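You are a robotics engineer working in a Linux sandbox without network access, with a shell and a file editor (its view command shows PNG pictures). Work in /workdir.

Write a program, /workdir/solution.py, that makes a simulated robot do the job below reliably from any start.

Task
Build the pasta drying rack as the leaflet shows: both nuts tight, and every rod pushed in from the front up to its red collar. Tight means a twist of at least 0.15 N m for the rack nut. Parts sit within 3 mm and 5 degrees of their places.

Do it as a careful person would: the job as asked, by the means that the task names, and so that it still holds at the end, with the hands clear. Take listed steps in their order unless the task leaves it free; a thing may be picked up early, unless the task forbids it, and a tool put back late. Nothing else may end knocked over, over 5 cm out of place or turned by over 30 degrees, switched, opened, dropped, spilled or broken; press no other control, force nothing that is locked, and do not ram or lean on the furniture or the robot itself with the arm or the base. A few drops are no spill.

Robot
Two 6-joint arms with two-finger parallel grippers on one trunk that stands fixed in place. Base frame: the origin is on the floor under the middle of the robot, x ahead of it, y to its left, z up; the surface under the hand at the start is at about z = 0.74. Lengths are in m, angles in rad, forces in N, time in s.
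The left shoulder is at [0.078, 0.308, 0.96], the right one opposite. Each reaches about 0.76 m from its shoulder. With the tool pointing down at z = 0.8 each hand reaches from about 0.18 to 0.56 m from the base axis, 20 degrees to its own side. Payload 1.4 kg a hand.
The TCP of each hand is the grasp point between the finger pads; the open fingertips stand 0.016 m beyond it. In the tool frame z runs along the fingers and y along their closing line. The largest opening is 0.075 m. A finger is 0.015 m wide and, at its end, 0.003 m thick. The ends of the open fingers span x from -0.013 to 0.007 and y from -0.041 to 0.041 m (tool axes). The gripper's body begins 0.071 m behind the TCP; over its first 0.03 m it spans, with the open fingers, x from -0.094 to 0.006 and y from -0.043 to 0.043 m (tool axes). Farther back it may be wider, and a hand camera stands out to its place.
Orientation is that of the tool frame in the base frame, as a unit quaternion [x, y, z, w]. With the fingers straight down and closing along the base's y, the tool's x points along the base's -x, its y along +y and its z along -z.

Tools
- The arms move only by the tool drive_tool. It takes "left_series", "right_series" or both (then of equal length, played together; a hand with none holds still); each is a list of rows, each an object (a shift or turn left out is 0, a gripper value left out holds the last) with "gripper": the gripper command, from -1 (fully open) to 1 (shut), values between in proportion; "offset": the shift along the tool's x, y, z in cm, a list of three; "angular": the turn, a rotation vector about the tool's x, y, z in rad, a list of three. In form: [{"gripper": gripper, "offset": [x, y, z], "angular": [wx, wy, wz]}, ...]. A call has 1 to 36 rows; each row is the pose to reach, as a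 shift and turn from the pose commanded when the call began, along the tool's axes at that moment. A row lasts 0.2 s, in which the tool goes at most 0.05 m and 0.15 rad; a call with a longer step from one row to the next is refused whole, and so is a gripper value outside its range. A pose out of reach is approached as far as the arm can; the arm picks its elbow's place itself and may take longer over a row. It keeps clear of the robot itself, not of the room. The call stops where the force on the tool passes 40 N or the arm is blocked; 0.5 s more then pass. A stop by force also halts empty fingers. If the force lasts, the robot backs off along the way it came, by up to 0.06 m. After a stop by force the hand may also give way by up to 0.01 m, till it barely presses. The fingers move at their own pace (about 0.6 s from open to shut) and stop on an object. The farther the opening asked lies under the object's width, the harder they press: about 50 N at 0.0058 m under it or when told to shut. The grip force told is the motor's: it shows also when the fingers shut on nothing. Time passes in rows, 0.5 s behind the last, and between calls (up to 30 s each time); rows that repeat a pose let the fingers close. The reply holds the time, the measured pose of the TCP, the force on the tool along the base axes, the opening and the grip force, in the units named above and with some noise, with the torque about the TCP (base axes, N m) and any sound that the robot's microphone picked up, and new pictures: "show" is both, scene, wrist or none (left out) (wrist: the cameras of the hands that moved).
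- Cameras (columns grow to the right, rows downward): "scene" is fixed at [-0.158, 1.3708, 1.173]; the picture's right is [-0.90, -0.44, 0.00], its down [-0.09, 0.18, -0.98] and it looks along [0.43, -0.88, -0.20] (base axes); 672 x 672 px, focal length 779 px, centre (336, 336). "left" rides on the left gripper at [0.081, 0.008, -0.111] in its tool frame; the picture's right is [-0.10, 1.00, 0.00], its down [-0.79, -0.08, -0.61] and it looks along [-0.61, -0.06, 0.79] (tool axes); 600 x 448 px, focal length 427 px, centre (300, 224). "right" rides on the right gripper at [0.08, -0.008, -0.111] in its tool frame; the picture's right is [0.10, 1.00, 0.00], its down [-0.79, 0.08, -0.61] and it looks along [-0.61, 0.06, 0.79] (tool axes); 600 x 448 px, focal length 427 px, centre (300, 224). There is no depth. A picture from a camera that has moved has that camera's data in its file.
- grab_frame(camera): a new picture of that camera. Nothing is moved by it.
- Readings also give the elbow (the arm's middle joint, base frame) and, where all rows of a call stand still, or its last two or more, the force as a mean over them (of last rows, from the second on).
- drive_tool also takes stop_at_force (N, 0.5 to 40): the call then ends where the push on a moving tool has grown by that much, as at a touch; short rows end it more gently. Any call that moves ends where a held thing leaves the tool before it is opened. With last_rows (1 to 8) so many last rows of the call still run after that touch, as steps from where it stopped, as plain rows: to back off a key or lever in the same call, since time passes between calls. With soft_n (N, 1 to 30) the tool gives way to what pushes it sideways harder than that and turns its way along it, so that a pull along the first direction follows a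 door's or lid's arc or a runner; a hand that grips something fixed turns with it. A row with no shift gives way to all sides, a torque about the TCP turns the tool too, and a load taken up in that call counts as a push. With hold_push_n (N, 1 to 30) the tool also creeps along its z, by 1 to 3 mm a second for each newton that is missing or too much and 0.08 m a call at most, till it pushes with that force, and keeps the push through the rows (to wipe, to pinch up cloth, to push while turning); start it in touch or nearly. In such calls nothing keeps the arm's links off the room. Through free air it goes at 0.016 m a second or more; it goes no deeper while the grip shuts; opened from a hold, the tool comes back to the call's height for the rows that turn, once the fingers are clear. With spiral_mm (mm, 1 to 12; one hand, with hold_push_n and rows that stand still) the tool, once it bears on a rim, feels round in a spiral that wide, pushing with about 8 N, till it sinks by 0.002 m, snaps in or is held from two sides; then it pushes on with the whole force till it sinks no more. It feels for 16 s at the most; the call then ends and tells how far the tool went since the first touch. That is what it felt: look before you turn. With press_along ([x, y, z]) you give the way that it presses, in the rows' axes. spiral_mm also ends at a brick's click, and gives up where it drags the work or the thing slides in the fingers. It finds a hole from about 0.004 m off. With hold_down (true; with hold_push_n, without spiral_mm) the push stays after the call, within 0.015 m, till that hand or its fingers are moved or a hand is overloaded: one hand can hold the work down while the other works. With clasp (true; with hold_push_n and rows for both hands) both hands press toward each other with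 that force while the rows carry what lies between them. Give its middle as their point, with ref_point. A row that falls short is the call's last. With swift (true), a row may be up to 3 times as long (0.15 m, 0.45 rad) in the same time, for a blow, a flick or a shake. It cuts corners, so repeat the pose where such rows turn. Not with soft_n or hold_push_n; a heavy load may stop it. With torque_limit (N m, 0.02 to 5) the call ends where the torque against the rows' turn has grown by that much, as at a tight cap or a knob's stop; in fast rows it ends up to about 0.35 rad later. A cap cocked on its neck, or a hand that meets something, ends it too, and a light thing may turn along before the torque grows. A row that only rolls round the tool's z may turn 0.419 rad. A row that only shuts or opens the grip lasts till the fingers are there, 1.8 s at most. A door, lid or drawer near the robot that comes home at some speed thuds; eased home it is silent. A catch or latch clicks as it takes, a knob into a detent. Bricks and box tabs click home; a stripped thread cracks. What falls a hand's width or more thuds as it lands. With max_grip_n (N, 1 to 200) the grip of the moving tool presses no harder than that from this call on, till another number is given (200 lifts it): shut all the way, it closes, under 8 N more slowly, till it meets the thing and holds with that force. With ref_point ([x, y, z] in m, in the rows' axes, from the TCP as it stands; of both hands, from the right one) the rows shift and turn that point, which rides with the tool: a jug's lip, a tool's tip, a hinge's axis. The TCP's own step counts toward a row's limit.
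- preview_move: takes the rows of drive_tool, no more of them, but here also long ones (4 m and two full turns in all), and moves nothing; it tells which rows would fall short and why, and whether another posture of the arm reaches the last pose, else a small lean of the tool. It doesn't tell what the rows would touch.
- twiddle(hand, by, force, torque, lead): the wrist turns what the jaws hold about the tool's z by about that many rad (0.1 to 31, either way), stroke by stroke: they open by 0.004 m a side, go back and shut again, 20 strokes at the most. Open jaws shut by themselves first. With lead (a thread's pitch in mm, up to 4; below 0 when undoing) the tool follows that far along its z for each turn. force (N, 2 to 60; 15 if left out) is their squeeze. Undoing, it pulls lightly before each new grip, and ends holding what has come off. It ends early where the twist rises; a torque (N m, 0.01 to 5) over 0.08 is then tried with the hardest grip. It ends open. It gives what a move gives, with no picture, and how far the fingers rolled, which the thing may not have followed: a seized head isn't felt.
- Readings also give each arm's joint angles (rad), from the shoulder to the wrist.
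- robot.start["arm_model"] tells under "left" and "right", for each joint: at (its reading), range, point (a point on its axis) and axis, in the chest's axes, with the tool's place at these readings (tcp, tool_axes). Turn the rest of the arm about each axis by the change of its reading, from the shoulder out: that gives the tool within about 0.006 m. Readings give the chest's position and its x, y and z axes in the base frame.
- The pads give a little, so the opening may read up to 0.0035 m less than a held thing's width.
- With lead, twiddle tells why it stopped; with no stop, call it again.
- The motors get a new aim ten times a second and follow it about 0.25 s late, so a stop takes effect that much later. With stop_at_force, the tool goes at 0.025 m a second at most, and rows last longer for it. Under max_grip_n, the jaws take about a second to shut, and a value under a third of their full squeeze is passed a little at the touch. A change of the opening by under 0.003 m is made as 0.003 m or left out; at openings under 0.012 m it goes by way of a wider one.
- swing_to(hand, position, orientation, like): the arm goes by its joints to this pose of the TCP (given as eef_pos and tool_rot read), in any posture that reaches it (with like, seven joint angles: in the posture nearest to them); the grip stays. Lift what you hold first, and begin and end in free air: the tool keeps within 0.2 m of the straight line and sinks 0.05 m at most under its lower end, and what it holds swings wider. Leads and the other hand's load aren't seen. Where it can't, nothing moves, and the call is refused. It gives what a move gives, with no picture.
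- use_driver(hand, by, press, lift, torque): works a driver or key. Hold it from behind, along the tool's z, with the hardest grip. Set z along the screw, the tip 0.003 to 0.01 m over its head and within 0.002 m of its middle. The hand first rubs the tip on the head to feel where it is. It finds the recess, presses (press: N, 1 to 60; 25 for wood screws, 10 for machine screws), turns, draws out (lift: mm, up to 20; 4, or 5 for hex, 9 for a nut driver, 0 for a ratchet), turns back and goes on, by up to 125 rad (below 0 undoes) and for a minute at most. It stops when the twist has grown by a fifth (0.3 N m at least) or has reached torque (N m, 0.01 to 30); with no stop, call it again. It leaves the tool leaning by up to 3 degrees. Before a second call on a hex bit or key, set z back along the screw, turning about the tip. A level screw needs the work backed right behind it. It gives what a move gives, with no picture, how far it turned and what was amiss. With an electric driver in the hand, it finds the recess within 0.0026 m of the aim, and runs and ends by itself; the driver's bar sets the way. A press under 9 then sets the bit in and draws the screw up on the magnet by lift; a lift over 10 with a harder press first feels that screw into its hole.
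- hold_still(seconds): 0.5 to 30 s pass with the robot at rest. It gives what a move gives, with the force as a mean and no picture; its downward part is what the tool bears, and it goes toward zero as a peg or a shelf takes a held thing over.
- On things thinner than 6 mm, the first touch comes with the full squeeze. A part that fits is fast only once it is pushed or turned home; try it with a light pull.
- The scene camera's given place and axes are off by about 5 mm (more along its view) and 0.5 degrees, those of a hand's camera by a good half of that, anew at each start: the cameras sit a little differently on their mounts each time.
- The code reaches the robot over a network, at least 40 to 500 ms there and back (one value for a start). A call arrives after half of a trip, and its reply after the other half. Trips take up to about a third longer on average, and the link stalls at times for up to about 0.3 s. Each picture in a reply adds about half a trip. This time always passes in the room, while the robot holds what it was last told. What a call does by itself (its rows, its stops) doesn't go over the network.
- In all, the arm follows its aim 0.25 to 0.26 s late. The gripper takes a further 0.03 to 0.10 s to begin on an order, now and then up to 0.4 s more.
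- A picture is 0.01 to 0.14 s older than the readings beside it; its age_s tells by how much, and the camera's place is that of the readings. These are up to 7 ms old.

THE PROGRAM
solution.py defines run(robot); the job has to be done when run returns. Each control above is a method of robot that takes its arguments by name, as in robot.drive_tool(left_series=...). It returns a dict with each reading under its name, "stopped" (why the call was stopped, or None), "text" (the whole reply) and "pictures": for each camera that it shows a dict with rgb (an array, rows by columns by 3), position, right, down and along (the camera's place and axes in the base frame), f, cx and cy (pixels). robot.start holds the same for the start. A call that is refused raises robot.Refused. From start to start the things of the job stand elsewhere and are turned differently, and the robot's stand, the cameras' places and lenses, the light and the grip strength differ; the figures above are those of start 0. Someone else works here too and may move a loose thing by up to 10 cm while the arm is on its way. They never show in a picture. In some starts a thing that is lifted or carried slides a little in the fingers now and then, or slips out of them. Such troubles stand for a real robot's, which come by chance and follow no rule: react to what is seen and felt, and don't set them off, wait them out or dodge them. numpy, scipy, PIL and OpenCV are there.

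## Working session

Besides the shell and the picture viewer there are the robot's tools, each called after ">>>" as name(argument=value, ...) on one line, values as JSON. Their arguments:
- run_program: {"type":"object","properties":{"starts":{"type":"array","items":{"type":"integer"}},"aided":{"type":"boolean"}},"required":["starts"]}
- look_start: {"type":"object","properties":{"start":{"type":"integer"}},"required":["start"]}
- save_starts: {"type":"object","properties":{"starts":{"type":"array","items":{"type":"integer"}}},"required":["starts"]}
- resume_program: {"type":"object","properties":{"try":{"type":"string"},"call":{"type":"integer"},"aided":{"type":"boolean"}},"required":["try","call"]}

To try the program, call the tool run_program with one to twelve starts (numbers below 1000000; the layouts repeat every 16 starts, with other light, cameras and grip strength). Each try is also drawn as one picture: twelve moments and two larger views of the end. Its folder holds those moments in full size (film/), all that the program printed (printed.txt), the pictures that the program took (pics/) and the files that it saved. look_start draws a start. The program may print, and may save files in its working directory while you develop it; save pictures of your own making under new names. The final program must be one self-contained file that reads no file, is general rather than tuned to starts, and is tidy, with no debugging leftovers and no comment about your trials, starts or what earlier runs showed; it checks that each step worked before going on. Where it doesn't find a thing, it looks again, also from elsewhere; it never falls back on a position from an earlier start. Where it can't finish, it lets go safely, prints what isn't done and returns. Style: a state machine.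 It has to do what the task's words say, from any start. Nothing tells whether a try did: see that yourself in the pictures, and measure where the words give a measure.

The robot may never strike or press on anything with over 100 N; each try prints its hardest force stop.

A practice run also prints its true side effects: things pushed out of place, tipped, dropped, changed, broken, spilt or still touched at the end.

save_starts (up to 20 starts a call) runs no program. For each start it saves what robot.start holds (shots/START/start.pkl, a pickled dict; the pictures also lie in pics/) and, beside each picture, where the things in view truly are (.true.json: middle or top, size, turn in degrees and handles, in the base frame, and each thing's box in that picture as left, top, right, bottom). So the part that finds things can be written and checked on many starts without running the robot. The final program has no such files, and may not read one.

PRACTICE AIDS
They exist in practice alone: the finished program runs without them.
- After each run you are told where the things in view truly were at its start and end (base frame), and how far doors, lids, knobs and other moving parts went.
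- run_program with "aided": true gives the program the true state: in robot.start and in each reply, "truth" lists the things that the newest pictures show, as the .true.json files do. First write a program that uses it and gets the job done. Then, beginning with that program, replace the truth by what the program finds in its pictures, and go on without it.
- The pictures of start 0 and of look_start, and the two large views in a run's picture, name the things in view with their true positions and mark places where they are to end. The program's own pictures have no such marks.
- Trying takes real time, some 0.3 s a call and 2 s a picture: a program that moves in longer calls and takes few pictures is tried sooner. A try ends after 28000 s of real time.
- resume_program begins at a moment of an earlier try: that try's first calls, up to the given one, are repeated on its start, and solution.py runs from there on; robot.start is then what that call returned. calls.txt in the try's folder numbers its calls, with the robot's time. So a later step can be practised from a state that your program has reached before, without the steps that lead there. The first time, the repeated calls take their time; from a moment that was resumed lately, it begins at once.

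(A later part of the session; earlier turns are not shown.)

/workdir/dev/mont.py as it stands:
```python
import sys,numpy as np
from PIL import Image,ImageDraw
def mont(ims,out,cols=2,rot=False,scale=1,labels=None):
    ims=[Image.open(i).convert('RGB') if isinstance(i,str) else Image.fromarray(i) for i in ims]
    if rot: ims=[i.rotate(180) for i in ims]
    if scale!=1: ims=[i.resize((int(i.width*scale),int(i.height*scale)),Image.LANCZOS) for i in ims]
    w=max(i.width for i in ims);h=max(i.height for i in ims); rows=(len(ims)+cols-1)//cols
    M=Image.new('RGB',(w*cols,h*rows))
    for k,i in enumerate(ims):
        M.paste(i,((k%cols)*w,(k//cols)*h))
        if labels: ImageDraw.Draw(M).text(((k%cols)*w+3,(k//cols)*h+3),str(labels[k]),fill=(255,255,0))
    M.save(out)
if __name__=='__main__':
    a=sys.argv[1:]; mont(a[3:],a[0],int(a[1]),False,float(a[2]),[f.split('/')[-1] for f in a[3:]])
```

View /tmp/m.png

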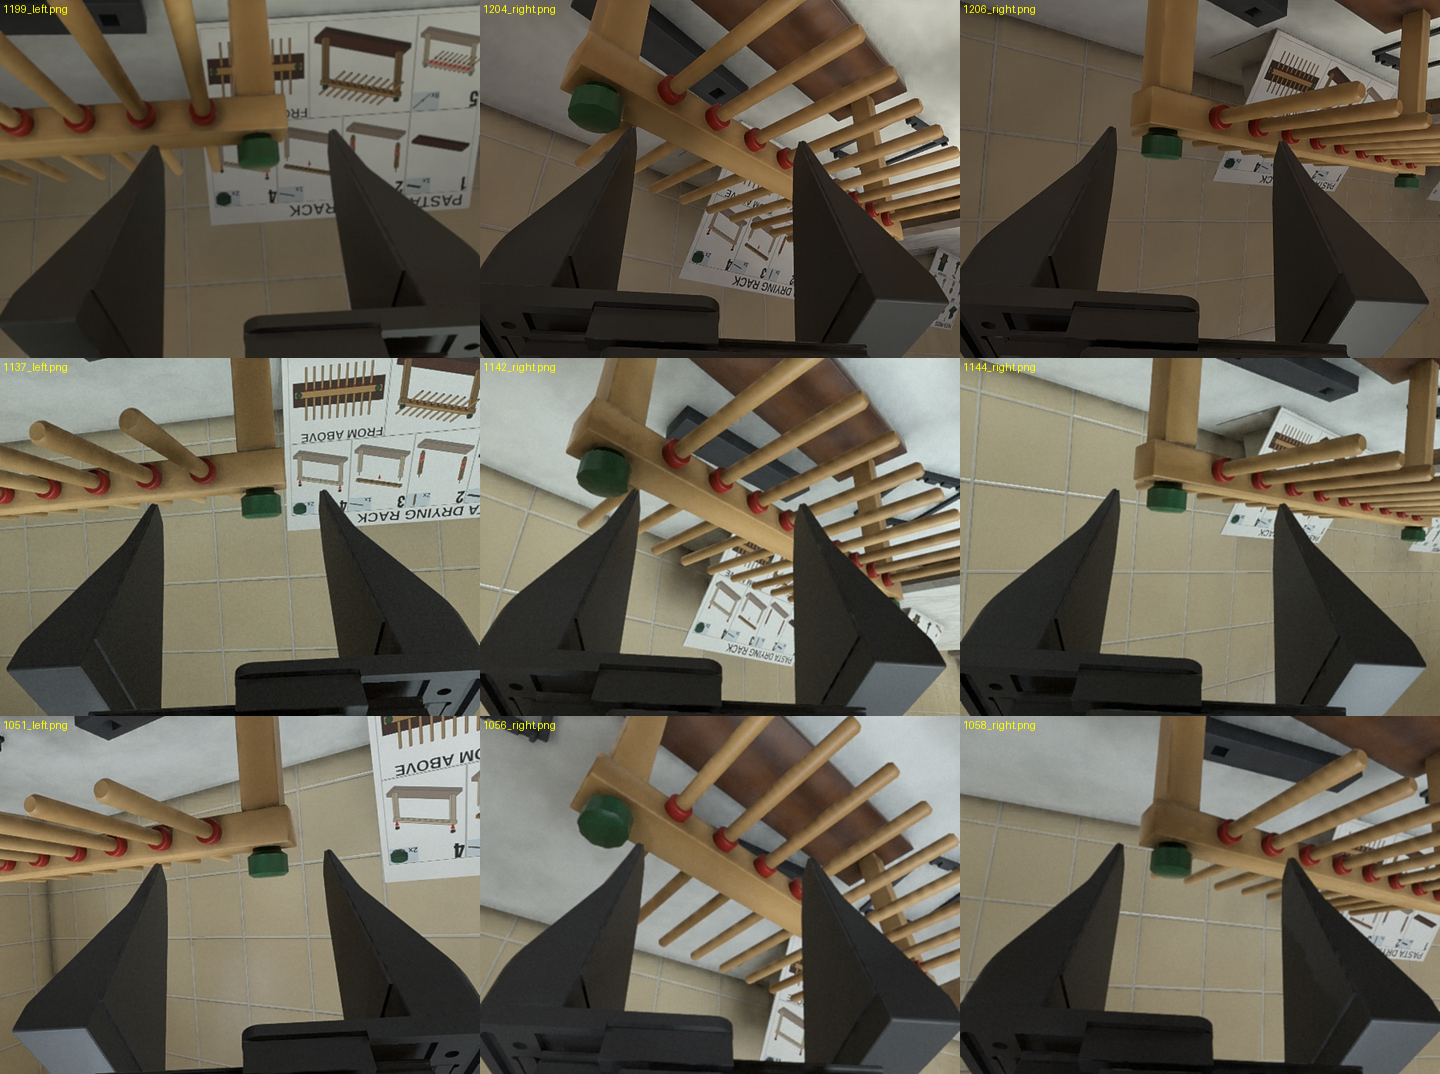

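>>> run_program(starts=[184,185,186,187,1004,2013,3022,4031,5009,6018,7027,8037])

```text
start 184: the program ran to its end; ended at 2402 s after 1105 calls; force stops 0; side effects: none; picture: runs/043_start184/film.png
truly, at the start (base frame, m): rack base middle [0.392, 0.006, 0.754], turned -86.0 degrees; rack post middle [0.542, 0.054, 0.87], turned -86.0 degrees; rack post middle [0.553, -0.126, 0.87], turned -86.0 degrees; rack beam middle [0.246, 0.007, 0.752], turned -90.0 degrees; drying rod middle [0.476, 0.424, 0.759], turned -84.0 degrees; drying rod middle [0.479, 0.39, 0.759], turned -84.0 degrees; drying rod middle [0.482, 0.357, 0.759], turned -84.0 degrees; drying rod middle [0.486, 0.325, 0.759], turned -84.0 degrees; drying rod middle [0.5, -0.274, 0.759], turned -107.0 degrees; drying rod middle [0.49, -0.306, 0.759], turned -107.0 degrees; drying rod middle [0.481, -0.337, 0.759], turned -107.0 degrees; drying rod middle [0.471, -0.369, 0.759], turned -107.0 degrees; drying rod middle [0.461, -0.402, 0.759], turned -107.0 degrees; rack nut middle [0.291, 0.293, 0.75], turned -115.0 degrees; rack nut middle [0.266, -0.25, 0.75], turned -114.0 degrees; rod cradle middle [0.48, -0.338, 0.75], turned -107.0 degrees
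truly, at the end (base frame, m): rack base middle [0.392, 0.006, 0.754], turned -86.0 degrees; rack post middle [0.378, 0.191, 0.872], turned -177.0 degrees; rack post middle [0.406, -0.179, 0.872], turned -87.0 degrees; rack beam middle [0.392, 0.006, 0.97], turned -86.0 degrees; drying rod middle [0.381, 0.157, 0.97], turned -86.0 degrees; drying rod middle [0.384, 0.119, 0.97], turned -86.0 degrees; drying rod middle [0.387, 0.081, 0.97], turned -86.0 degrees; drying rod middle [0.389, 0.044, 0.97], turned -86.0 degrees; drying rod middle [0.392, 0.006, 0.97], turned -86.0 degrees; drying rod middle [0.395, -0.032, 0.97], turned -86.0 degrees; drying rod middle [0.398, -0.07, 0.97], turned -86.0 degrees; drying rod middle [0.4, -0.108, 0.97], turned -86.0 degrees; drying rod middle [0.403, -0.146, 0.97], turned -86.0 degrees; rack nut middle [0.378, 0.191, 0.992], turned -177.0 degrees; rod cradle middle [0.482, 0.374, 0.75], turned -85.0 degrees; rod cradle middle [0.48, -0.339, 0.75], turned -106.0 degrees
BEAM: the left arm finds no way to a pose
The rack is built.

start 185: the program ran to its end; ended at 2309 s after 1109 calls; force stops 0; side effects: none; picture: runs/043_start185/film.png
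truly, at the start (base frame, m): rack base middle [0.442, 0.152, 0.754], turned 94.0 degrees; rack post middle [0.648, 0.208, 0.87], turned -110.0 degrees; rack post middle [0.587, 0.039, 0.87], turned -110.0 degrees; rack beam middle [0.303, 0.15, 0.752], turned -91.0 degrees; drying rod middle [0.457, 0.555, 0.759], turned -80.0 degrees; drying rod middle [0.463, 0.521, 0.759], turned -80.0 degrees; drying rod middle [0.469, 0.489, 0.759], turned -80.0 degrees; drying rod middle [0.475, 0.457, 0.759], turned -80.0 degrees; drying rod middle [0.487, -0.14, 0.759], turned -101.0 degrees; drying rod middle [0.48, -0.173, 0.759], turned -101.0 degrees; drying rod middle [0.474, -0.205, 0.759], turned -101.0 degrees; drying rod middle [0.468, -0.238, 0.759], turned -101.0 degrees; drying rod middle [0.462, -0.271, 0.759], turned -101.0 degrees; rack nut middle [0.288, 0.45, 0.75], turned -78.0 degrees; rack nut middle [0.297, -0.151, 0.75], turned -102.0 degrees; post rest middle [0.618, 0.124, 0.753], turned -110.0 degrees
truly, at the end (base frame, m): rack base middle [0.442, 0.152, 0.754], turned 94.0 degrees; rack post middle [0.427, 0.337, 0.872], turned -87.0 degrees; rack post middle [0.456, -0.034, 0.872], turned -178.0 degrees; rack beam middle [0.442, 0.152, 0.97], turned 95.0 degrees; drying rod middle [0.43, 0.304, 0.97], turned -85.0 degrees; drying rod middle [0.433, 0.266, 0.97], turned -85.0 degrees; drying rod middle [0.436, 0.228, 0.97], turned -85.0 degrees; drying rod middle [0.439, 0.19, 0.97], turned -85.0 degrees; drying rod middle [0.442, 0.152, 0.97], turned -85.0 degrees; drying rod middle [0.445, 0.114, 0.97], turned -85.0 degrees; drying rod middle [0.448, 0.076, 0.97], turned -85.0 degrees; drying rod middle [0.451, 0.038, 0.97], turned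 -85.0 degrees; drying rod middle [0.454, 0.001, 0.97], turned -86.0 degrees; rack nut middle [0.427, 0.337, 0.992], turned -118.0 degrees; rack nut middle [0.456, -0.034, 0.992], turned -131.0 degrees; rod cradle middle [0.468, 0.502, 0.75], turned -79.0 degrees
The rack is built.

start 186: the program ran to its end; ended at 2316 s after 1131 calls; force stops 0; side effects: none; picture: runs/043_start186/film.png
truly, at the start (base frame, m): rack base middle [0.474, 0.03, 0.754], turned -89.0 degrees; rack post middle [0.643, 0.094, 0.87], turned -100.0 degrees; rack post middle [0.611, -0.084, 0.87], turned -100.0 degrees; rack beam middle [0.373, -0.021, 0.752], turned -91.0 degrees; drying rod middle [0.532, 0.418, 0.759], turned -89.0 degrees; drying rod middle [0.533, 0.384, 0.759], turned -89.0 degrees; drying rod middle [0.534, 0.351, 0.759], turned -89.0 degrees; drying rod middle [0.534, 0.318, 0.759], turned -89.0 degrees; drying rod middle [0.584, -0.284, 0.759], turned -101.0 degrees; drying rod middle [0.578, -0.316, 0.759], turned -101.0 degrees; drying rod middle [0.571, -0.349, 0.759], turned -101.0 degrees; drying rod middle [0.565, -0.381, 0.759], turned -101.0 degrees; drying rod middle [0.559, -0.415, 0.759], turned -101.0 degrees; rack nut middle [0.375, 0.22, 0.75], turned 28.0 degrees; rack nut middle [0.375, -0.291, 0.75], turned 158.0 degrees; rod cradle middle [0.533, 0.368, 0.75], turned -89.0 degrees
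truly, at the end (base frame, m): rack base middle [0.474, 0.03, 0.754], turned -89.0 degrees; rack post middle [0.469, 0.216, 0.872], turned -90.0 degrees; rack post middle [0.479, -0.156, 0.872], turned 0.0 degrees; rack beam middle [0.474, 0.03, 0.97], turned -89.0 degrees; drying rod middle [0.47, 0.182, 0.97], turned -88.0 degrees; drying rod middle [0.471, 0.144, 0.97], turned -89.0 degrees; drying rod middle [0.472, 0.106, 0.97], turned -89.0 degrees; drying rod middle [0.473, 0.068, 0.97], turned -89.0 degrees; drying rod middle [0.474, 0.03, 0.97], turned -89.0 degrees; drying rod middle [0.475, -0.008, 0.97], turned -89.0 degrees; drying rod middle [0.476, -0.046, 0.97], turned -89.0 degrees; drying rod middle [0.477, -0.084, 0.97], turned -89.0 degrees; drying rod middle [0.478, -0.122, 0.97], turned -89.0 degrees; rack nut middle [0.469, 0.216, 0.992], turned 31.0 degrees; rack nut middle [0.479, -0.156, 0.992], turned -180.0 degrees; rod cradle middle [0.534, 0.371, 0.75], turned -89.0 degrees
The rack is built.

start 187: the program ran to its end; ended at 2478 s after 1076 calls; force stops 0; side effects: none; picture: runs/043_start187/film.png
truly, at the start (base frame, m): rack base middle [0.471, 0.001, 0.754], turned -88.0 degrees; rack post middle [0.679, 0.055, 0.87], turned -106.0 degrees; rack post middle [0.629, -0.118, 0.87], turned -106.0 degrees; rack beam middle [0.345, -0.023, 0.752], turned -98.0 degrees; drying rod middle [0.552, 0.382, 0.759], turned -103.0 degrees; drying rod middle [0.544, 0.349, 0.759], turned -103.0 degrees; drying rod middle [0.537, 0.316, 0.759], turned -103.0 degrees; drying rod middle [0.529, 0.284, 0.759], turned -103.0 degrees; drying rod middle [0.538, -0.284, 0.759], turned -71.0 degrees; drying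 rod middle [0.549, -0.315, 0.759], turned -71.0 degrees; drying rod middle [0.559, -0.347, 0.759], turned -71.0 degrees; drying rod middle [0.57, -0.378, 0.759], turned -71.0 degrees; drying rod middle [0.582, -0.41, 0.759], turned -71.0 degrees; rack nut middle [0.315, 0.245, 0.75], turned 73.0 degrees; rack nut middle [0.361, -0.328, 0.75], turned -60.0 degrees; rod cradle middle [0.541, 0.333, 0.75], turned -103.0 degrees
truly, at the end (base frame, m): rack base middle [0.471, 0.001, 0.754], turned -88.0 degrees; rack post middle [0.463, 0.187, 0.872], turned -89.0 degrees; rack post middle [0.478, -0.185, 0.872], turned -90.0 degrees; rack beam middle [0.471, 0.0, 0.97], turned 92.0 degrees; drying rod middle [0.465, 0.152, 0.97], turned -88.0 degrees; drying rod middle [0.467, 0.114, 0.97], turned -88.0 degrees; drying rod middle [0.468, 0.076, 0.97], turned -88.0 degrees; drying rod middle [0.469, 0.038, 0.97], turned -88.0 degrees; drying rod middle [0.471, 0.0, 0.97], turned -88.0 degrees; drying rod middle [0.472, -0.038, 0.97], turned -88.0 degrees; drying rod middle [0.474, -0.076, 0.97], turned -88.0 degrees; drying rod middle [0.475, -0.114, 0.97], turned -88.0 degrees; drying rod middle [0.477, -0.152, 0.97], turned -88.0 degrees; rack nut middle [0.463, 0.187, 0.992], turned 16.0 degrees; rack nut middle [0.478, -0.185, 0.992], turned -29.0 degrees; rod cradle middle [0.542, 0.333, 0.75], turned -104.0 degrees
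The rack is built.

start 1004: the program ran to its end; ended at 2350 s after 1079 calls; force stops 0; side effects: none; picture: runs/043_start1004/film.png
truly, at the start (base frame, m): rack base middle [0.383, 0.125, 0.754], turned 91.0 degrees; rack post middle [0.561, 0.122, 0.87], turned -109.0 degrees; rack post middle [0.502, -0.048, 0.87], turned -109.0 degrees; rack beam middle [0.239, 0.098, 0.752], turned -91.0 degrees; drying rod middle [0.426, 0.494, 0.759], turned -96.0 degrees; drying rod middle [0.423, 0.46, 0.759], turned -96.0 degrees; drying rod middle [0.419, 0.427, 0.759], turned -96.0 degrees; drying rod middle [0.416, 0.395, 0.759], turned -96.0 degrees; drying rod middle [0.43, -0.169, 0.759], turned -100.0 degrees; drying rod middle [0.424, -0.201, 0.759], turned -100.0 degrees; drying rod middle [0.418, -0.234, 0.759], turned -100.0 degrees; drying rod middle [0.412, -0.266, 0.759], turned -100.0 degrees; drying rod middle [0.406, -0.3, 0.759], turned -100.0 degrees; rack nut middle [0.26, 0.415, 0.75], turned -112.0 degrees; rack nut middle [0.211, -0.197, 0.75], turned -82.0 degrees; post rest middle [0.531, 0.037, 0.753], turned -109.0 degrees
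truly, at the end (base frame, m): rack base middle [0.384, 0.097, 0.754], turned 91.0 degrees; rack post middle [0.382, 0.283, 0.872], turned -91.0 degrees; rack post middle [0.386, -0.089, 0.872], turned -1.0 degrees; rack beam middle [0.384, 0.097, 0.97], turned 91.0 degrees; drying rod middle [0.382, 0.249, 0.97], turned -89.0 degrees; drying rod middle [0.382, 0.211, 0.97], turned -89.0 degrees; drying rod middle [0.383, 0.173, 0.97], turned -89.0 degrees; drying rod middle [0.383, 0.135, 0.97], turned -89.0 degrees; drying rod middle [0.384, 0.097, 0.97], turned -89.0 degrees; drying rod middle [0.384, 0.059, 0.97], turned -89.0 degrees; drying rod middle [0.385, 0.022, 0.97], turned -89.0 degrees; drying rod middle [0.385, -0.017, 0.97], turned -90.0 degrees; drying rod middle [0.386, -0.055, 0.97], turned -90.0 degrees; rack nut middle [0.382, 0.283, 0.992], turned 177.0 degrees; rack nut middle [0.386, -0.089, 0.992], turned -175.0 degrees; rod cradle middle [0.424, 0.444, 0.75], turned -96.0 degrees
ROD: the left arm finds no way to a pose
The rack is built.

start 2013: the program ran to its end; ended at 2335 s after 1021 calls; force stops 0; side effects: none; picture: runs/043_start2013/film.png
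truly, at the start (base frame, m): rack base middle [0.373, 0.001, 0.754], turned -87.0 degrees; rack post middle [0.55, 0.02, 0.87], turned -92.0 degrees; rack post middle [0.542, -0.16, 0.87], turned -92.0 degrees; rack beam middle [0.229, 0.007, 0.752], turned -90.0 degrees; drying rod middle [0.431, 0.431, 0.759], turned -108.0 degrees; drying rod middle [0.421, 0.399, 0.759], turned -108.0 degrees; drying rod middle [0.41, 0.367, 0.759], turned -108.0 degrees; drying rod middle [0.4, 0.336, 0.759], turned -108.0 degrees; drying rod middle [0.394, -0.281, 0.759], turned -91.0 degrees; drying rod middle [0.394, -0.314, 0.759], turned -91.0 degrees; drying rod middle [0.393, -0.347, 0.759], turned -91.0 degrees; drying rod middle [0.393, -0.38, 0.759], turned -91.0 degrees; drying rod middle [0.392, -0.414, 0.759], turned -91.0 degrees; rack nut middle [0.234, 0.292, 0.75], turned -71.0 degrees; rod cradle middle [0.393, -0.348, 0.75], turned -91.0 degrees; post rest middle [0.546, -0.07, 0.753], turned -92.0 degrees
truly, at the end (base frame, m): rack base middle [0.373, 0.001, 0.754], turned -87.0 degrees; rack post middle [0.364, 0.186, 0.872], turned -179.0 degrees; rack post middle [0.383, -0.185, 0.872], turned -89.0 degrees; rack beam middle [0.374, 0.0, 0.97], turned -87.0 degrees; drying rod middle [0.366, 0.152, 0.97], turned -87.0 degrees; drying rod middle [0.368, 0.114, 0.97], turned -87.0 degrees; drying rod middle [0.369, 0.076, 0.97], turned -87.0 degrees; drying rod middle [0.371, 0.038, 0.97], turned -87.0 degrees; drying rod middle [0.373, 0.0, 0.97], turned -87.0 degrees; drying rod middle [0.375, -0.038, 0.969], turned -87.0 degrees; drying rod middle [0.377, -0.075, 0.969], turned -87.0 degrees; drying rod middle [0.379, -0.113, 0.969], turned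 -87.0 degrees; drying rod middle [0.381, -0.151, 0.969], turned -87.0 degrees; rack nut middle [0.364, 0.186, 0.992], turned 6.0 degrees; rack nut middle [0.383, -0.185, 0.992], turned -158.0 degrees; rod cradle middle [0.415, 0.382, 0.75], turned -108.0 degrees
The rack is built.

start 3022: the program ran to its end; ended at 2338 s after 1196 calls; force stops 0; side effects: none; picture: runs/043_start3022/film.png
truly, at the start (base frame, m): rack base middle [0.498, 0.167, 0.754], turned -91.0 degrees; rack post middle [0.649, 0.161, 0.87], turned -96.0 degrees; rack post middle [0.631, -0.018, 0.87], turned -96.0 degrees; rack beam middle [0.337, 0.121, 0.752], turned -97.0 degrees; drying rod middle [0.541, 0.564, 0.759], turned -82.0 degrees; drying rod middle [0.545, 0.53, 0.759], turned -82.0 degrees; drying rod middle [0.55, 0.497, 0.759], turned -82.0 degrees; drying rod middle [0.554, 0.464, 0.759], turned -82.0 degrees; drying rod middle [0.574, -0.164, 0.759], turned -111.0 degrees; drying rod middle [0.562, -0.195, 0.759], turned -111.0 degrees; drying rod middle [0.55, -0.226, 0.759], turned -111.0 degrees; drying rod middle [0.538, -0.256, 0.759], turned -111.0 degrees; drying rod middle [0.526, -0.288, 0.759], turned -111.0 degrees; rack nut middle [0.386, 0.42, 0.75], turned -89.0 degrees; rack nut middle [0.41, -0.14, 0.75], turned -98.0 degrees; rod cradle middle [0.55, -0.226, 0.75], turned -111.0 degrees
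truly, at the end (base frame, m): rack base middle [0.499, 0.137, 0.754], turned -92.0 degrees; rack post middle [0.505, 0.322, 0.872], turned -93.0 degrees; rack beam middle [0.499, 0.137, 0.97], turned 88.0 degrees; drying rod middle [0.504, 0.289, 0.97], turned -92.0 degrees; drying rod middle [0.502, 0.251, 0.97], turned -92.0 degrees; drying rod middle [0.501, 0.213, 0.97], turned -92.0 degrees; drying rod middle [0.5, 0.175, 0.97], turned -92.0 degrees; drying rod middle [0.499, 0.137, 0.97], turned -92.0 degrees; drying rod middle [0.497, 0.099, 0.97], turned -92.0 degrees; drying rod middle [0.496, 0.061, 0.97], turned -92.0 degrees; drying rod middle [0.495, 0.023, 0.97], turned -92.0 degrees; drying rod middle [0.493, -0.015, 0.97], turned -92.0 degrees; rack nut middle [0.505, 0.322, 0.992], turned -72.0 degrees; rod cradle middle [0.548, 0.513, 0.75], turned -82.0 degrees
The rack is built.

start 4031: the program ran to its end; ended at 2813 s after 1268 calls; force stops 0; side effects: none; picture: runs/043_start4031/film.png
truly, at the start (base frame, m): rack base middle [0.508, -0.013, 0.754], turned -89.0 degrees; rack post middle [0.616, 0.11, 0.87], turned -89.0 degrees; rack post middle [0.619, -0.07, 0.87], turned -89.0 degrees; rack beam middle [0.356, -0.005, 0.752], turned -95.0 degrees; drying rod middle [0.575, 0.41, 0.759], turned -104.0 degrees; drying rod middle [0.567, 0.377, 0.759], turned -104.0 degrees; drying rod middle [0.558, 0.345, 0.759], turned -104.0 degrees; drying rod middle [0.55, 0.313, 0.759], turned -104.0 degrees; drying rod middle [0.578, -0.313, 0.759], turned -100.0 degrees; drying rod middle [0.573, -0.346, 0.759], turned -100.0 degrees; drying rod middle [0.567, -0.378, 0.759], turned -100.0 degrees; drying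 rod middle [0.561, -0.411, 0.759], turned -100.0 degrees; drying rod middle [0.555, -0.445, 0.759], turned -100.0 degrees; rack nut middle [0.373, 0.258, 0.75], turned -109.0 degrees; rack nut middle [0.353, -0.294, 0.75], turned -152.0 degrees; rod cradle middle [0.563, 0.362, 0.75], turned -104.0 degrees
truly, at the end (base frame, m): rack base middle [0.508, -0.013, 0.754], turned -89.0 degrees; rack post middle [0.504, 0.173, 0.872], turned -91.0 degrees; rack post middle [0.512, -0.199, 0.872], turned -91.0 degrees; rack beam middle [0.508, -0.013, 0.97], turned -89.0 degrees; drying rod middle [0.505, 0.139, 0.97], turned -88.0 degrees; drying rod middle [0.506, 0.101, 0.97], turned -89.0 degrees; drying rod middle [0.506, 0.063, 0.97], turned -89.0 degrees; drying rod middle [0.507, 0.025, 0.97], turned -89.0 degrees; drying rod middle [0.508, -0.013, 0.97], turned -89.0 degrees; drying rod middle [0.509, -0.051, 0.97], turned -89.0 degrees; drying rod middle [0.51, -0.089, 0.97], turned -89.0 degrees; drying rod middle [0.511, -0.127, 0.97], turned -89.0 degrees; drying rod middle [0.511, -0.165, 0.97], turned -89.0 degrees; rack nut middle [0.504, 0.173, 0.992], turned -108.0 degrees; rack nut middle [0.512, -0.199, 0.992], turned -164.0 degrees; rod cradle middle [0.567, -0.378, 0.75], turned -100.0 degrees
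POST: the post does not go into its place
ROD: the rod has shifted in the hand
The rack is built.

start 5009: the program ran to its end; ended at 2447 s after 1099 calls; force stops 0; side effects: none; picture: runs/043_start5009/film.png
truly, at the start (base frame, m): rack base middle [0.381, 0.093, 0.754], turned -89.0 degrees; rack post middle [0.512, 0.266, 0.87], turned -83.0 degrees; rack post middle [0.533, 0.087, 0.87], turned -83.0 degrees; rack beam middle [0.247, 0.085, 0.752], turned -86.0 degrees; drying rod middle [0.349, 0.527, 0.759], turned -61.0 degrees; drying rod middle [0.366, 0.497, 0.759], turned -61.0 degrees; drying rod middle [0.382, 0.468, 0.759], turned -61.0 degrees; drying rod middle [0.398, 0.439, 0.759], turned -61.0 degrees; drying rod middle [0.428, -0.209, 0.759], turned -101.0 degrees; drying rod middle [0.421, -0.241, 0.759], turned -101.0 degrees; drying rod middle [0.415, -0.274, 0.759], turned -101.0 degrees; drying rod middle [0.408, -0.306, 0.759], turned -101.0 degrees; drying rod middle [0.402, -0.34, 0.759], turned -101.0 degrees; rack nut middle [0.214, 0.418, 0.75], turned 84.0 degrees; rack nut middle [0.211, -0.165, 0.75], turned -74.0 degrees; rod cradle middle [0.415, -0.274, 0.75], turned -101.0 degrees
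truly, at the end (base frame, m): rack base middle [0.381, 0.093, 0.754], turned -89.0 degrees; rack post middle [0.377, 0.279, 0.872], turned -90.0 degrees; rack post middle [0.386, -0.093, 0.872], turned 180.0 degrees; rack beam middle [0.382, 0.093, 0.97], turned 91.0 degrees; drying rod middle [0.378, 0.245, 0.97], turned -89.0 degrees; drying rod middle [0.379, 0.207, 0.97], turned -89.0 degrees; drying rod middle [0.38, 0.169, 0.97], turned -89.0 degrees; drying rod middle [0.381, 0.131, 0.97], turned -89.0 degrees; drying rod middle [0.382, 0.093, 0.97], turned -89.0 degrees; drying rod middle [0.383, 0.055, 0.97], turned -89.0 degrees; drying rod middle [0.384, 0.017, 0.97], turned -89.0 degrees; drying rod middle [0.385, -0.021, 0.97], turned -89.0 degrees; drying rod middle [0.386, -0.059, 0.97], turned -89.0 degrees; rack nut middle [0.377, 0.279, 0.992], turned 97.0 degrees; rod cradle middle [0.373, 0.488, 0.75], turned -60.0 degrees; rod cradle middle [0.417, -0.276, 0.75], turned -101.0 degrees
The rack is built.

start 6018: the program ran to its end; ended at 2210 s after 1072 calls; force stops 0; side effects: none; picture: runs/043_start6018/film.png
truly, at the start (base frame, m): rack base middle [0.447, 0.044, 0.754], turned -91.0 degrees; rack post middle [0.579, 0.178, 0.87], turned -96.0 degrees; rack post middle [0.56, -0.001, 0.87], turned -96.0 degrees; rack beam middle [0.286, 0.026, 0.752], turned -94.0 degrees; drying rod middle [0.472, 0.473, 0.759], turned -98.0 degrees; drying rod middle [0.467, 0.439, 0.759], turned -98.0 degrees; drying rod middle [0.462, 0.406, 0.759], turned -98.0 degrees; drying rod middle [0.458, 0.373, 0.759], turned -98.0 degrees; drying rod middle [0.503, -0.241, 0.759], turned -87.0 degrees; drying rod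 middle [0.505, -0.274, 0.759], turned -87.0 degrees; drying rod middle [0.506, -0.307, 0.759], turned -87.0 degrees; drying rod middle [0.508, -0.34, 0.759], turned -87.0 degrees; drying rod middle [0.51, -0.375, 0.759], turned -87.0 degrees; rack nut middle [0.326, 0.309, 0.75], turned -125.0 degrees; rack nut middle [0.341, -0.247, 0.75], turned -88.0 degrees; rod cradle middle [0.465, 0.423, 0.75], turned -98.0 degrees
truly, at the end (base frame, m): rack base middle [0.447, 0.043, 0.754], turned -91.0 degrees; rack post middle [0.451, 0.229, 0.872], turned -93.0 degrees; rack post middle [0.444, -0.142, 0.872], turned -3.0 degrees; rack beam middle [0.448, 0.043, 0.97], turned -91.0 degrees; drying rod middle [0.45, 0.195, 0.97], turned -91.0 degrees; drying rod middle [0.45, 0.157, 0.97], turned -91.0 degrees; drying rod middle [0.449, 0.119, 0.97], turned -91.0 degrees; drying rod middle [0.448, 0.081, 0.97], turned -91.0 degrees; drying rod middle [0.448, 0.043, 0.97], turned -91.0 degrees; drying rod middle [0.447, 0.005, 0.97], turned -91.0 degrees; drying rod middle [0.446, -0.033, 0.97], turned -91.0 degrees; drying rod middle [0.446, -0.071, 0.97], turned -91.0 degrees; drying rod middle [0.445, -0.109, 0.97], turned -91.0 degrees; rack nut middle [0.451, 0.229, 0.992], turned 179.0 degrees; rack nut middle [0.444, -0.142, 0.992], turned -92.0 degrees; rod cradle middle [0.468, 0.425, 0.75], turned -98.0 degrees
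The rack is built.

start 7027: the program ran to its end; ended at 2366 s after 1081 calls; force stops 0; side effects: none; picture: runs/043_start7027/film.png
truly, at the start (base frame, m): rack base middle [0.475, 0.031, 0.754], turned -89.0 degrees; rack post middle [0.674, 0.164, 0.87], turned -108.0 degrees; rack post middle [0.62, -0.007, 0.87], turned -108.0 degrees; rack beam middle [0.368, 0.031, 0.752], turned -85.0 degrees; drying rod middle [0.548, 0.418, 0.759], turned -90.0 degrees; drying rod middle [0.548, 0.384, 0.759], turned -90.0 degrees; drying rod middle [0.548, 0.351, 0.759], turned -90.0 degrees; drying rod middle [0.548, 0.318, 0.759], turned -90.0 degrees; drying rod middle [0.487, -0.255, 0.759], turned -82.0 degrees; drying rod middle [0.492, -0.288, 0.759], turned -82.0 degrees; drying rod middle [0.496, -0.321, 0.759], turned -82.0 degrees; drying rod middle [0.501, -0.353, 0.759], turned -82.0 degrees; drying rod middle [0.505, -0.387, 0.759], turned -82.0 degrees; rack nut middle [0.329, 0.3, 0.75], turned -79.0 degrees; rack nut middle [0.313, -0.265, 0.75], turned -97.0 degrees; rod cradle middle [0.496, -0.321, 0.75], turned -82.0 degrees
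truly, at the end (base frame, m): rack base middle [0.475, 0.031, 0.754], turned -89.0 degrees; rack post middle [0.473, 0.217, 0.872], turned -91.0 degrees; rack post middle [0.478, -0.155, 0.872], turned 179.0 degrees; rack beam middle [0.476, 0.031, 0.97], turned 91.0 degrees; drying rod middle [0.474, 0.183, 0.97], turned -89.0 degrees; drying rod middle [0.474, 0.145, 0.97], turned -89.0 degrees; drying rod middle [0.475, 0.107, 0.97], turned -89.0 degrees; drying rod middle [0.475, 0.069, 0.97], turned -90.0 degrees; drying rod middle [0.476, 0.031, 0.969], turned -89.0 degrees; drying rod middle [0.476, -0.007, 0.969], turned -89.0 degrees; drying rod middle [0.477, -0.045, 0.969], turned -89.0 degrees; drying rod middle [0.477, -0.083, 0.969], turned -89.0 degrees; drying rod middle [0.478, -0.121, 0.969], turned -89.0 degrees; rack nut middle [0.473, 0.217, 0.992], turned -115.0 degrees; rack nut middle [0.478, -0.155, 0.992], turned -125.0 degrees; rod cradle middle [0.497, -0.317, 0.75], turned -83.0 degrees
The rack is built.

start 8037: the program ran to its end; ended at 2588 s after 1280 calls; force stops 0; side effects: none; picture: runs/043_start8037/film.png
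truly, at the start (base frame, m): rack base middle [0.368, 0.14, 0.754], turned -90.0 degrees; rack post middle [0.587, 0.223, 0.87], turned -107.0 degrees; rack post middle [0.534, 0.051, 0.87], turned -107.0 degrees; rack beam middle [0.243, 0.123, 0.752], turned -100.0 degrees; drying rod middle [0.369, 0.548, 0.759], turned -79.0 degrees; drying rod middle [0.376, 0.514, 0.759], turned -79.0 degrees; drying rod middle [0.382, 0.482, 0.759], turned -79.0 degrees; drying rod middle [0.388, 0.449, 0.759], turned -79.0 degrees; drying rod middle [0.439, -0.142, 0.759], turned -106.0 degrees; drying rod middle [0.43, -0.173, 0.759], turned -106.0 degrees; drying rod middle [0.421, -0.205, 0.759], turned -106.0 degrees; drying rod middle [0.413, -0.237, 0.759], turned -106.0 degrees; drying rod middle [0.403, -0.27, 0.759], turned -106.0 degrees; rack nut middle [0.198, 0.451, 0.75], turned -92.0 degrees; rack nut middle [0.251, -0.18, 0.75], turned -77.0 degrees; rod cradle middle [0.421, -0.206, 0.75], turned -106.0 degrees
truly, at the end (base frame, m): rack base middle [0.392, 0.14, 0.754], turned -90.0 degrees; rack post middle [0.391, 0.326, 0.872], turned -91.0 degrees; rack post middle [0.393, -0.046, 0.872], turned 179.0 degrees; rack beam middle [0.393, 0.14, 0.97], turned 90.0 degrees; drying rod middle [0.391, 0.292, 0.97], turned -90.0 degrees; drying rod middle [0.392, 0.254, 0.97], turned -90.0 degrees; drying rod middle [0.392, 0.216, 0.97], turned -90.0 degrees; drying rod middle [0.392, 0.178, 0.97], turned -90.0 degrees; drying rod middle [0.392, 0.14, 0.97], turned -90.0 degrees; drying rod middle [0.393, 0.102, 0.97], turned -90.0 degrees; drying rod middle [0.393, 0.064, 0.97], turned -90.0 degrees; drying rod middle [0.393, 0.026, 0.97], turned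 -90.0 degrees; drying rod middle [0.393, -0.012, 0.97], turned -90.0 degrees; rack nut middle [0.391, 0.326, 0.992], turned -89.0 degrees; rod cradle middle [0.381, 0.502, 0.75], turned -80.0 degrees; rod cradle middle [0.422, -0.208, 0.75], turned -106.0 degrees
PRESS: a rod does not go in up to its collar
The rack is built.
```

```bash
cd /workdir && F=""; for s in 184 3022 5009 8037; do F="$F $(ls runs/043_start$s/pics/*.png | sort -t/ -k4,4n | tail -4 | sed -n '1p;3p;4p')"; done; echo $F; python3 dev/mont.py /tmp/m.png 3 0.7 $F; md5sum solution.py runs/043_start8037/solution.py runs/042_start172/solution.py
```

```text
runs/043_start184/pics/1142_left.png runs/043_start184/pics/1147_right.png runs/043_start184/pics/1149_right.png runs/043_start3022/pics/1237_left.png runs/043_start3022/pics/1242_right.png runs/043_start3022/pics/1244_right.png runs/043_start5009/pics/1138_left.png runs/043_start5009/pics/1143_right.png runs/043_start5009/pics/1145_right.png runs/043_start8037/pics/1317_left.png runs/043_start8037/pics/1322_right.png runs/043_start8037/pics/1324_right.png
bda315ba8e19581432b8e6aac90dfaf3  solution.py
bda315ba8e19581432b8e6aac90dfaf3  runs/043_start8037/solution.py
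bda315ba8e19581432b8e6aac90dfaf3  runs/042_start172/solution.py
```

View /tmp/m.png

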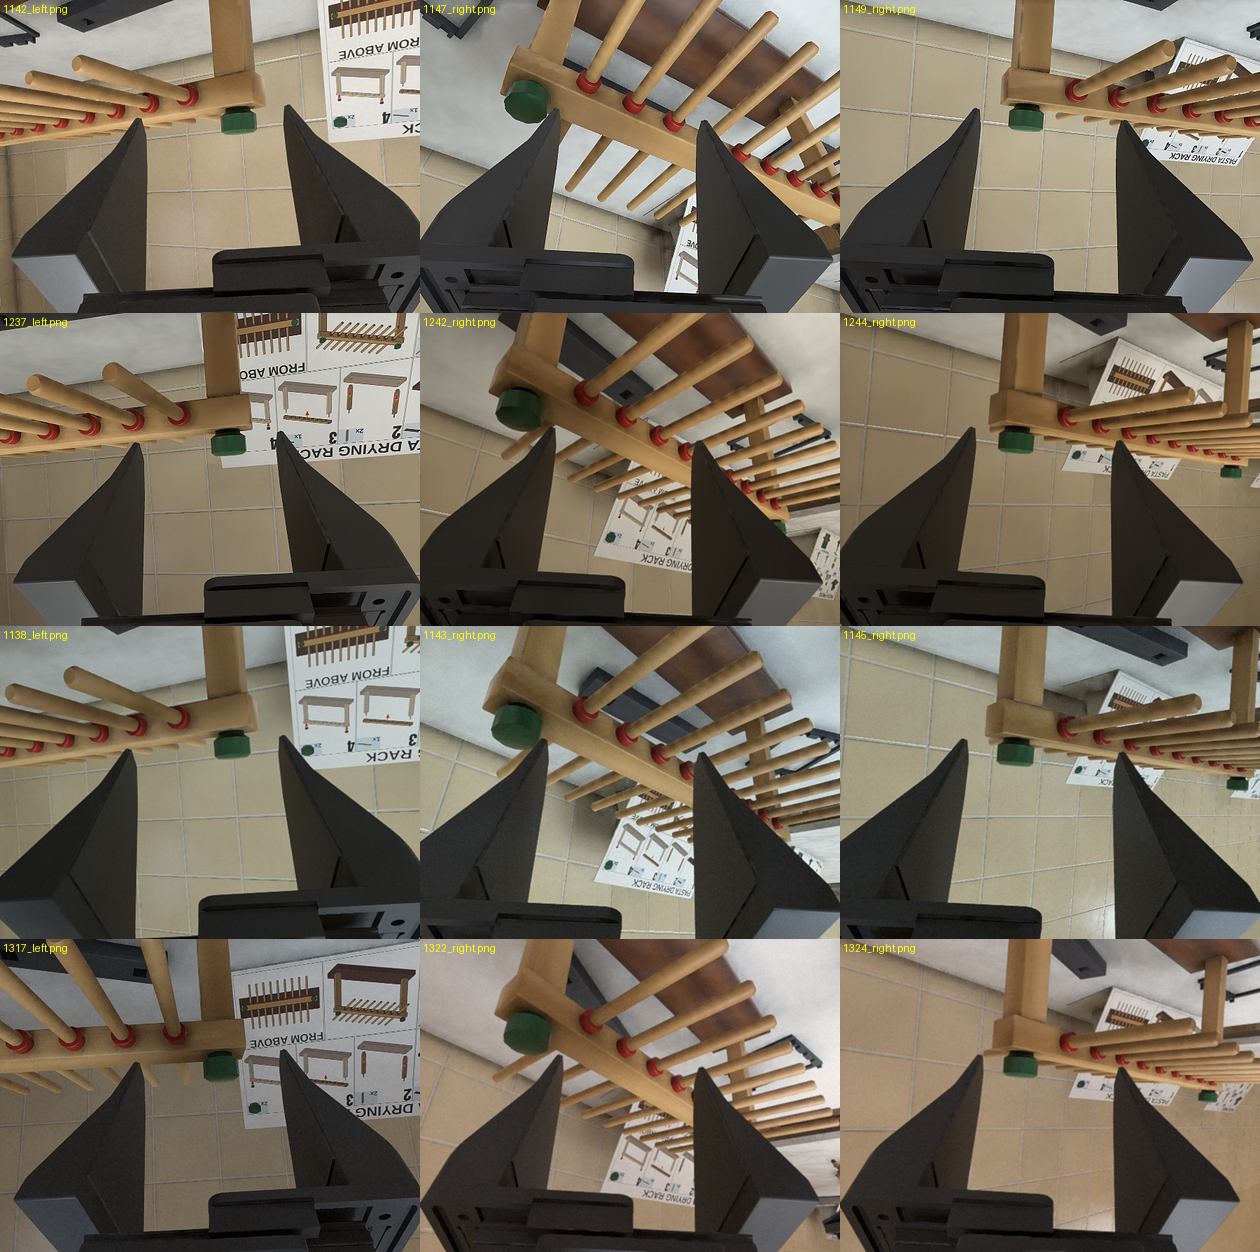

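View /workdir/runs/043_start4031/film.png

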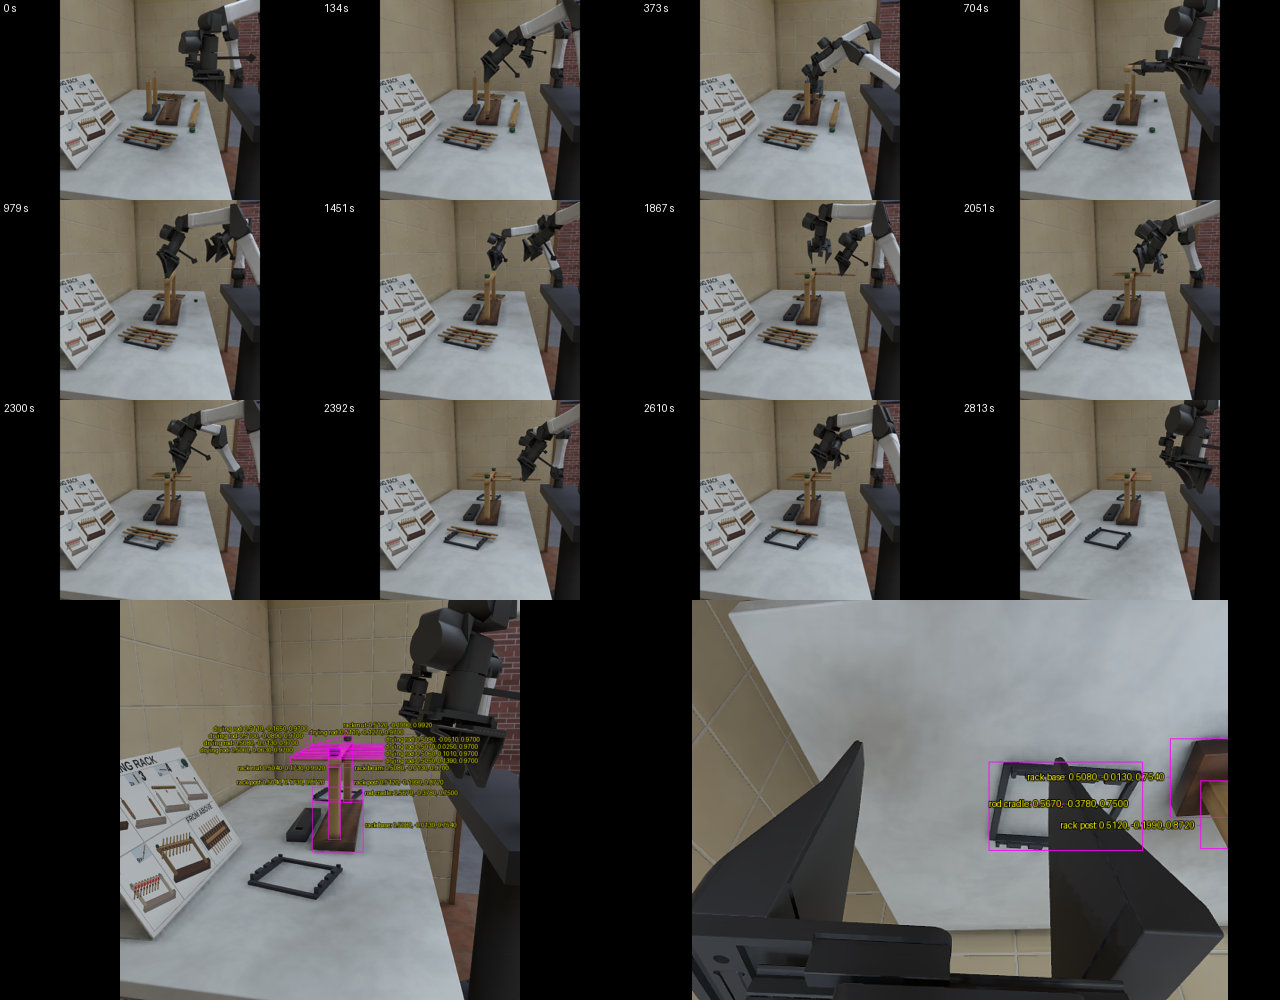

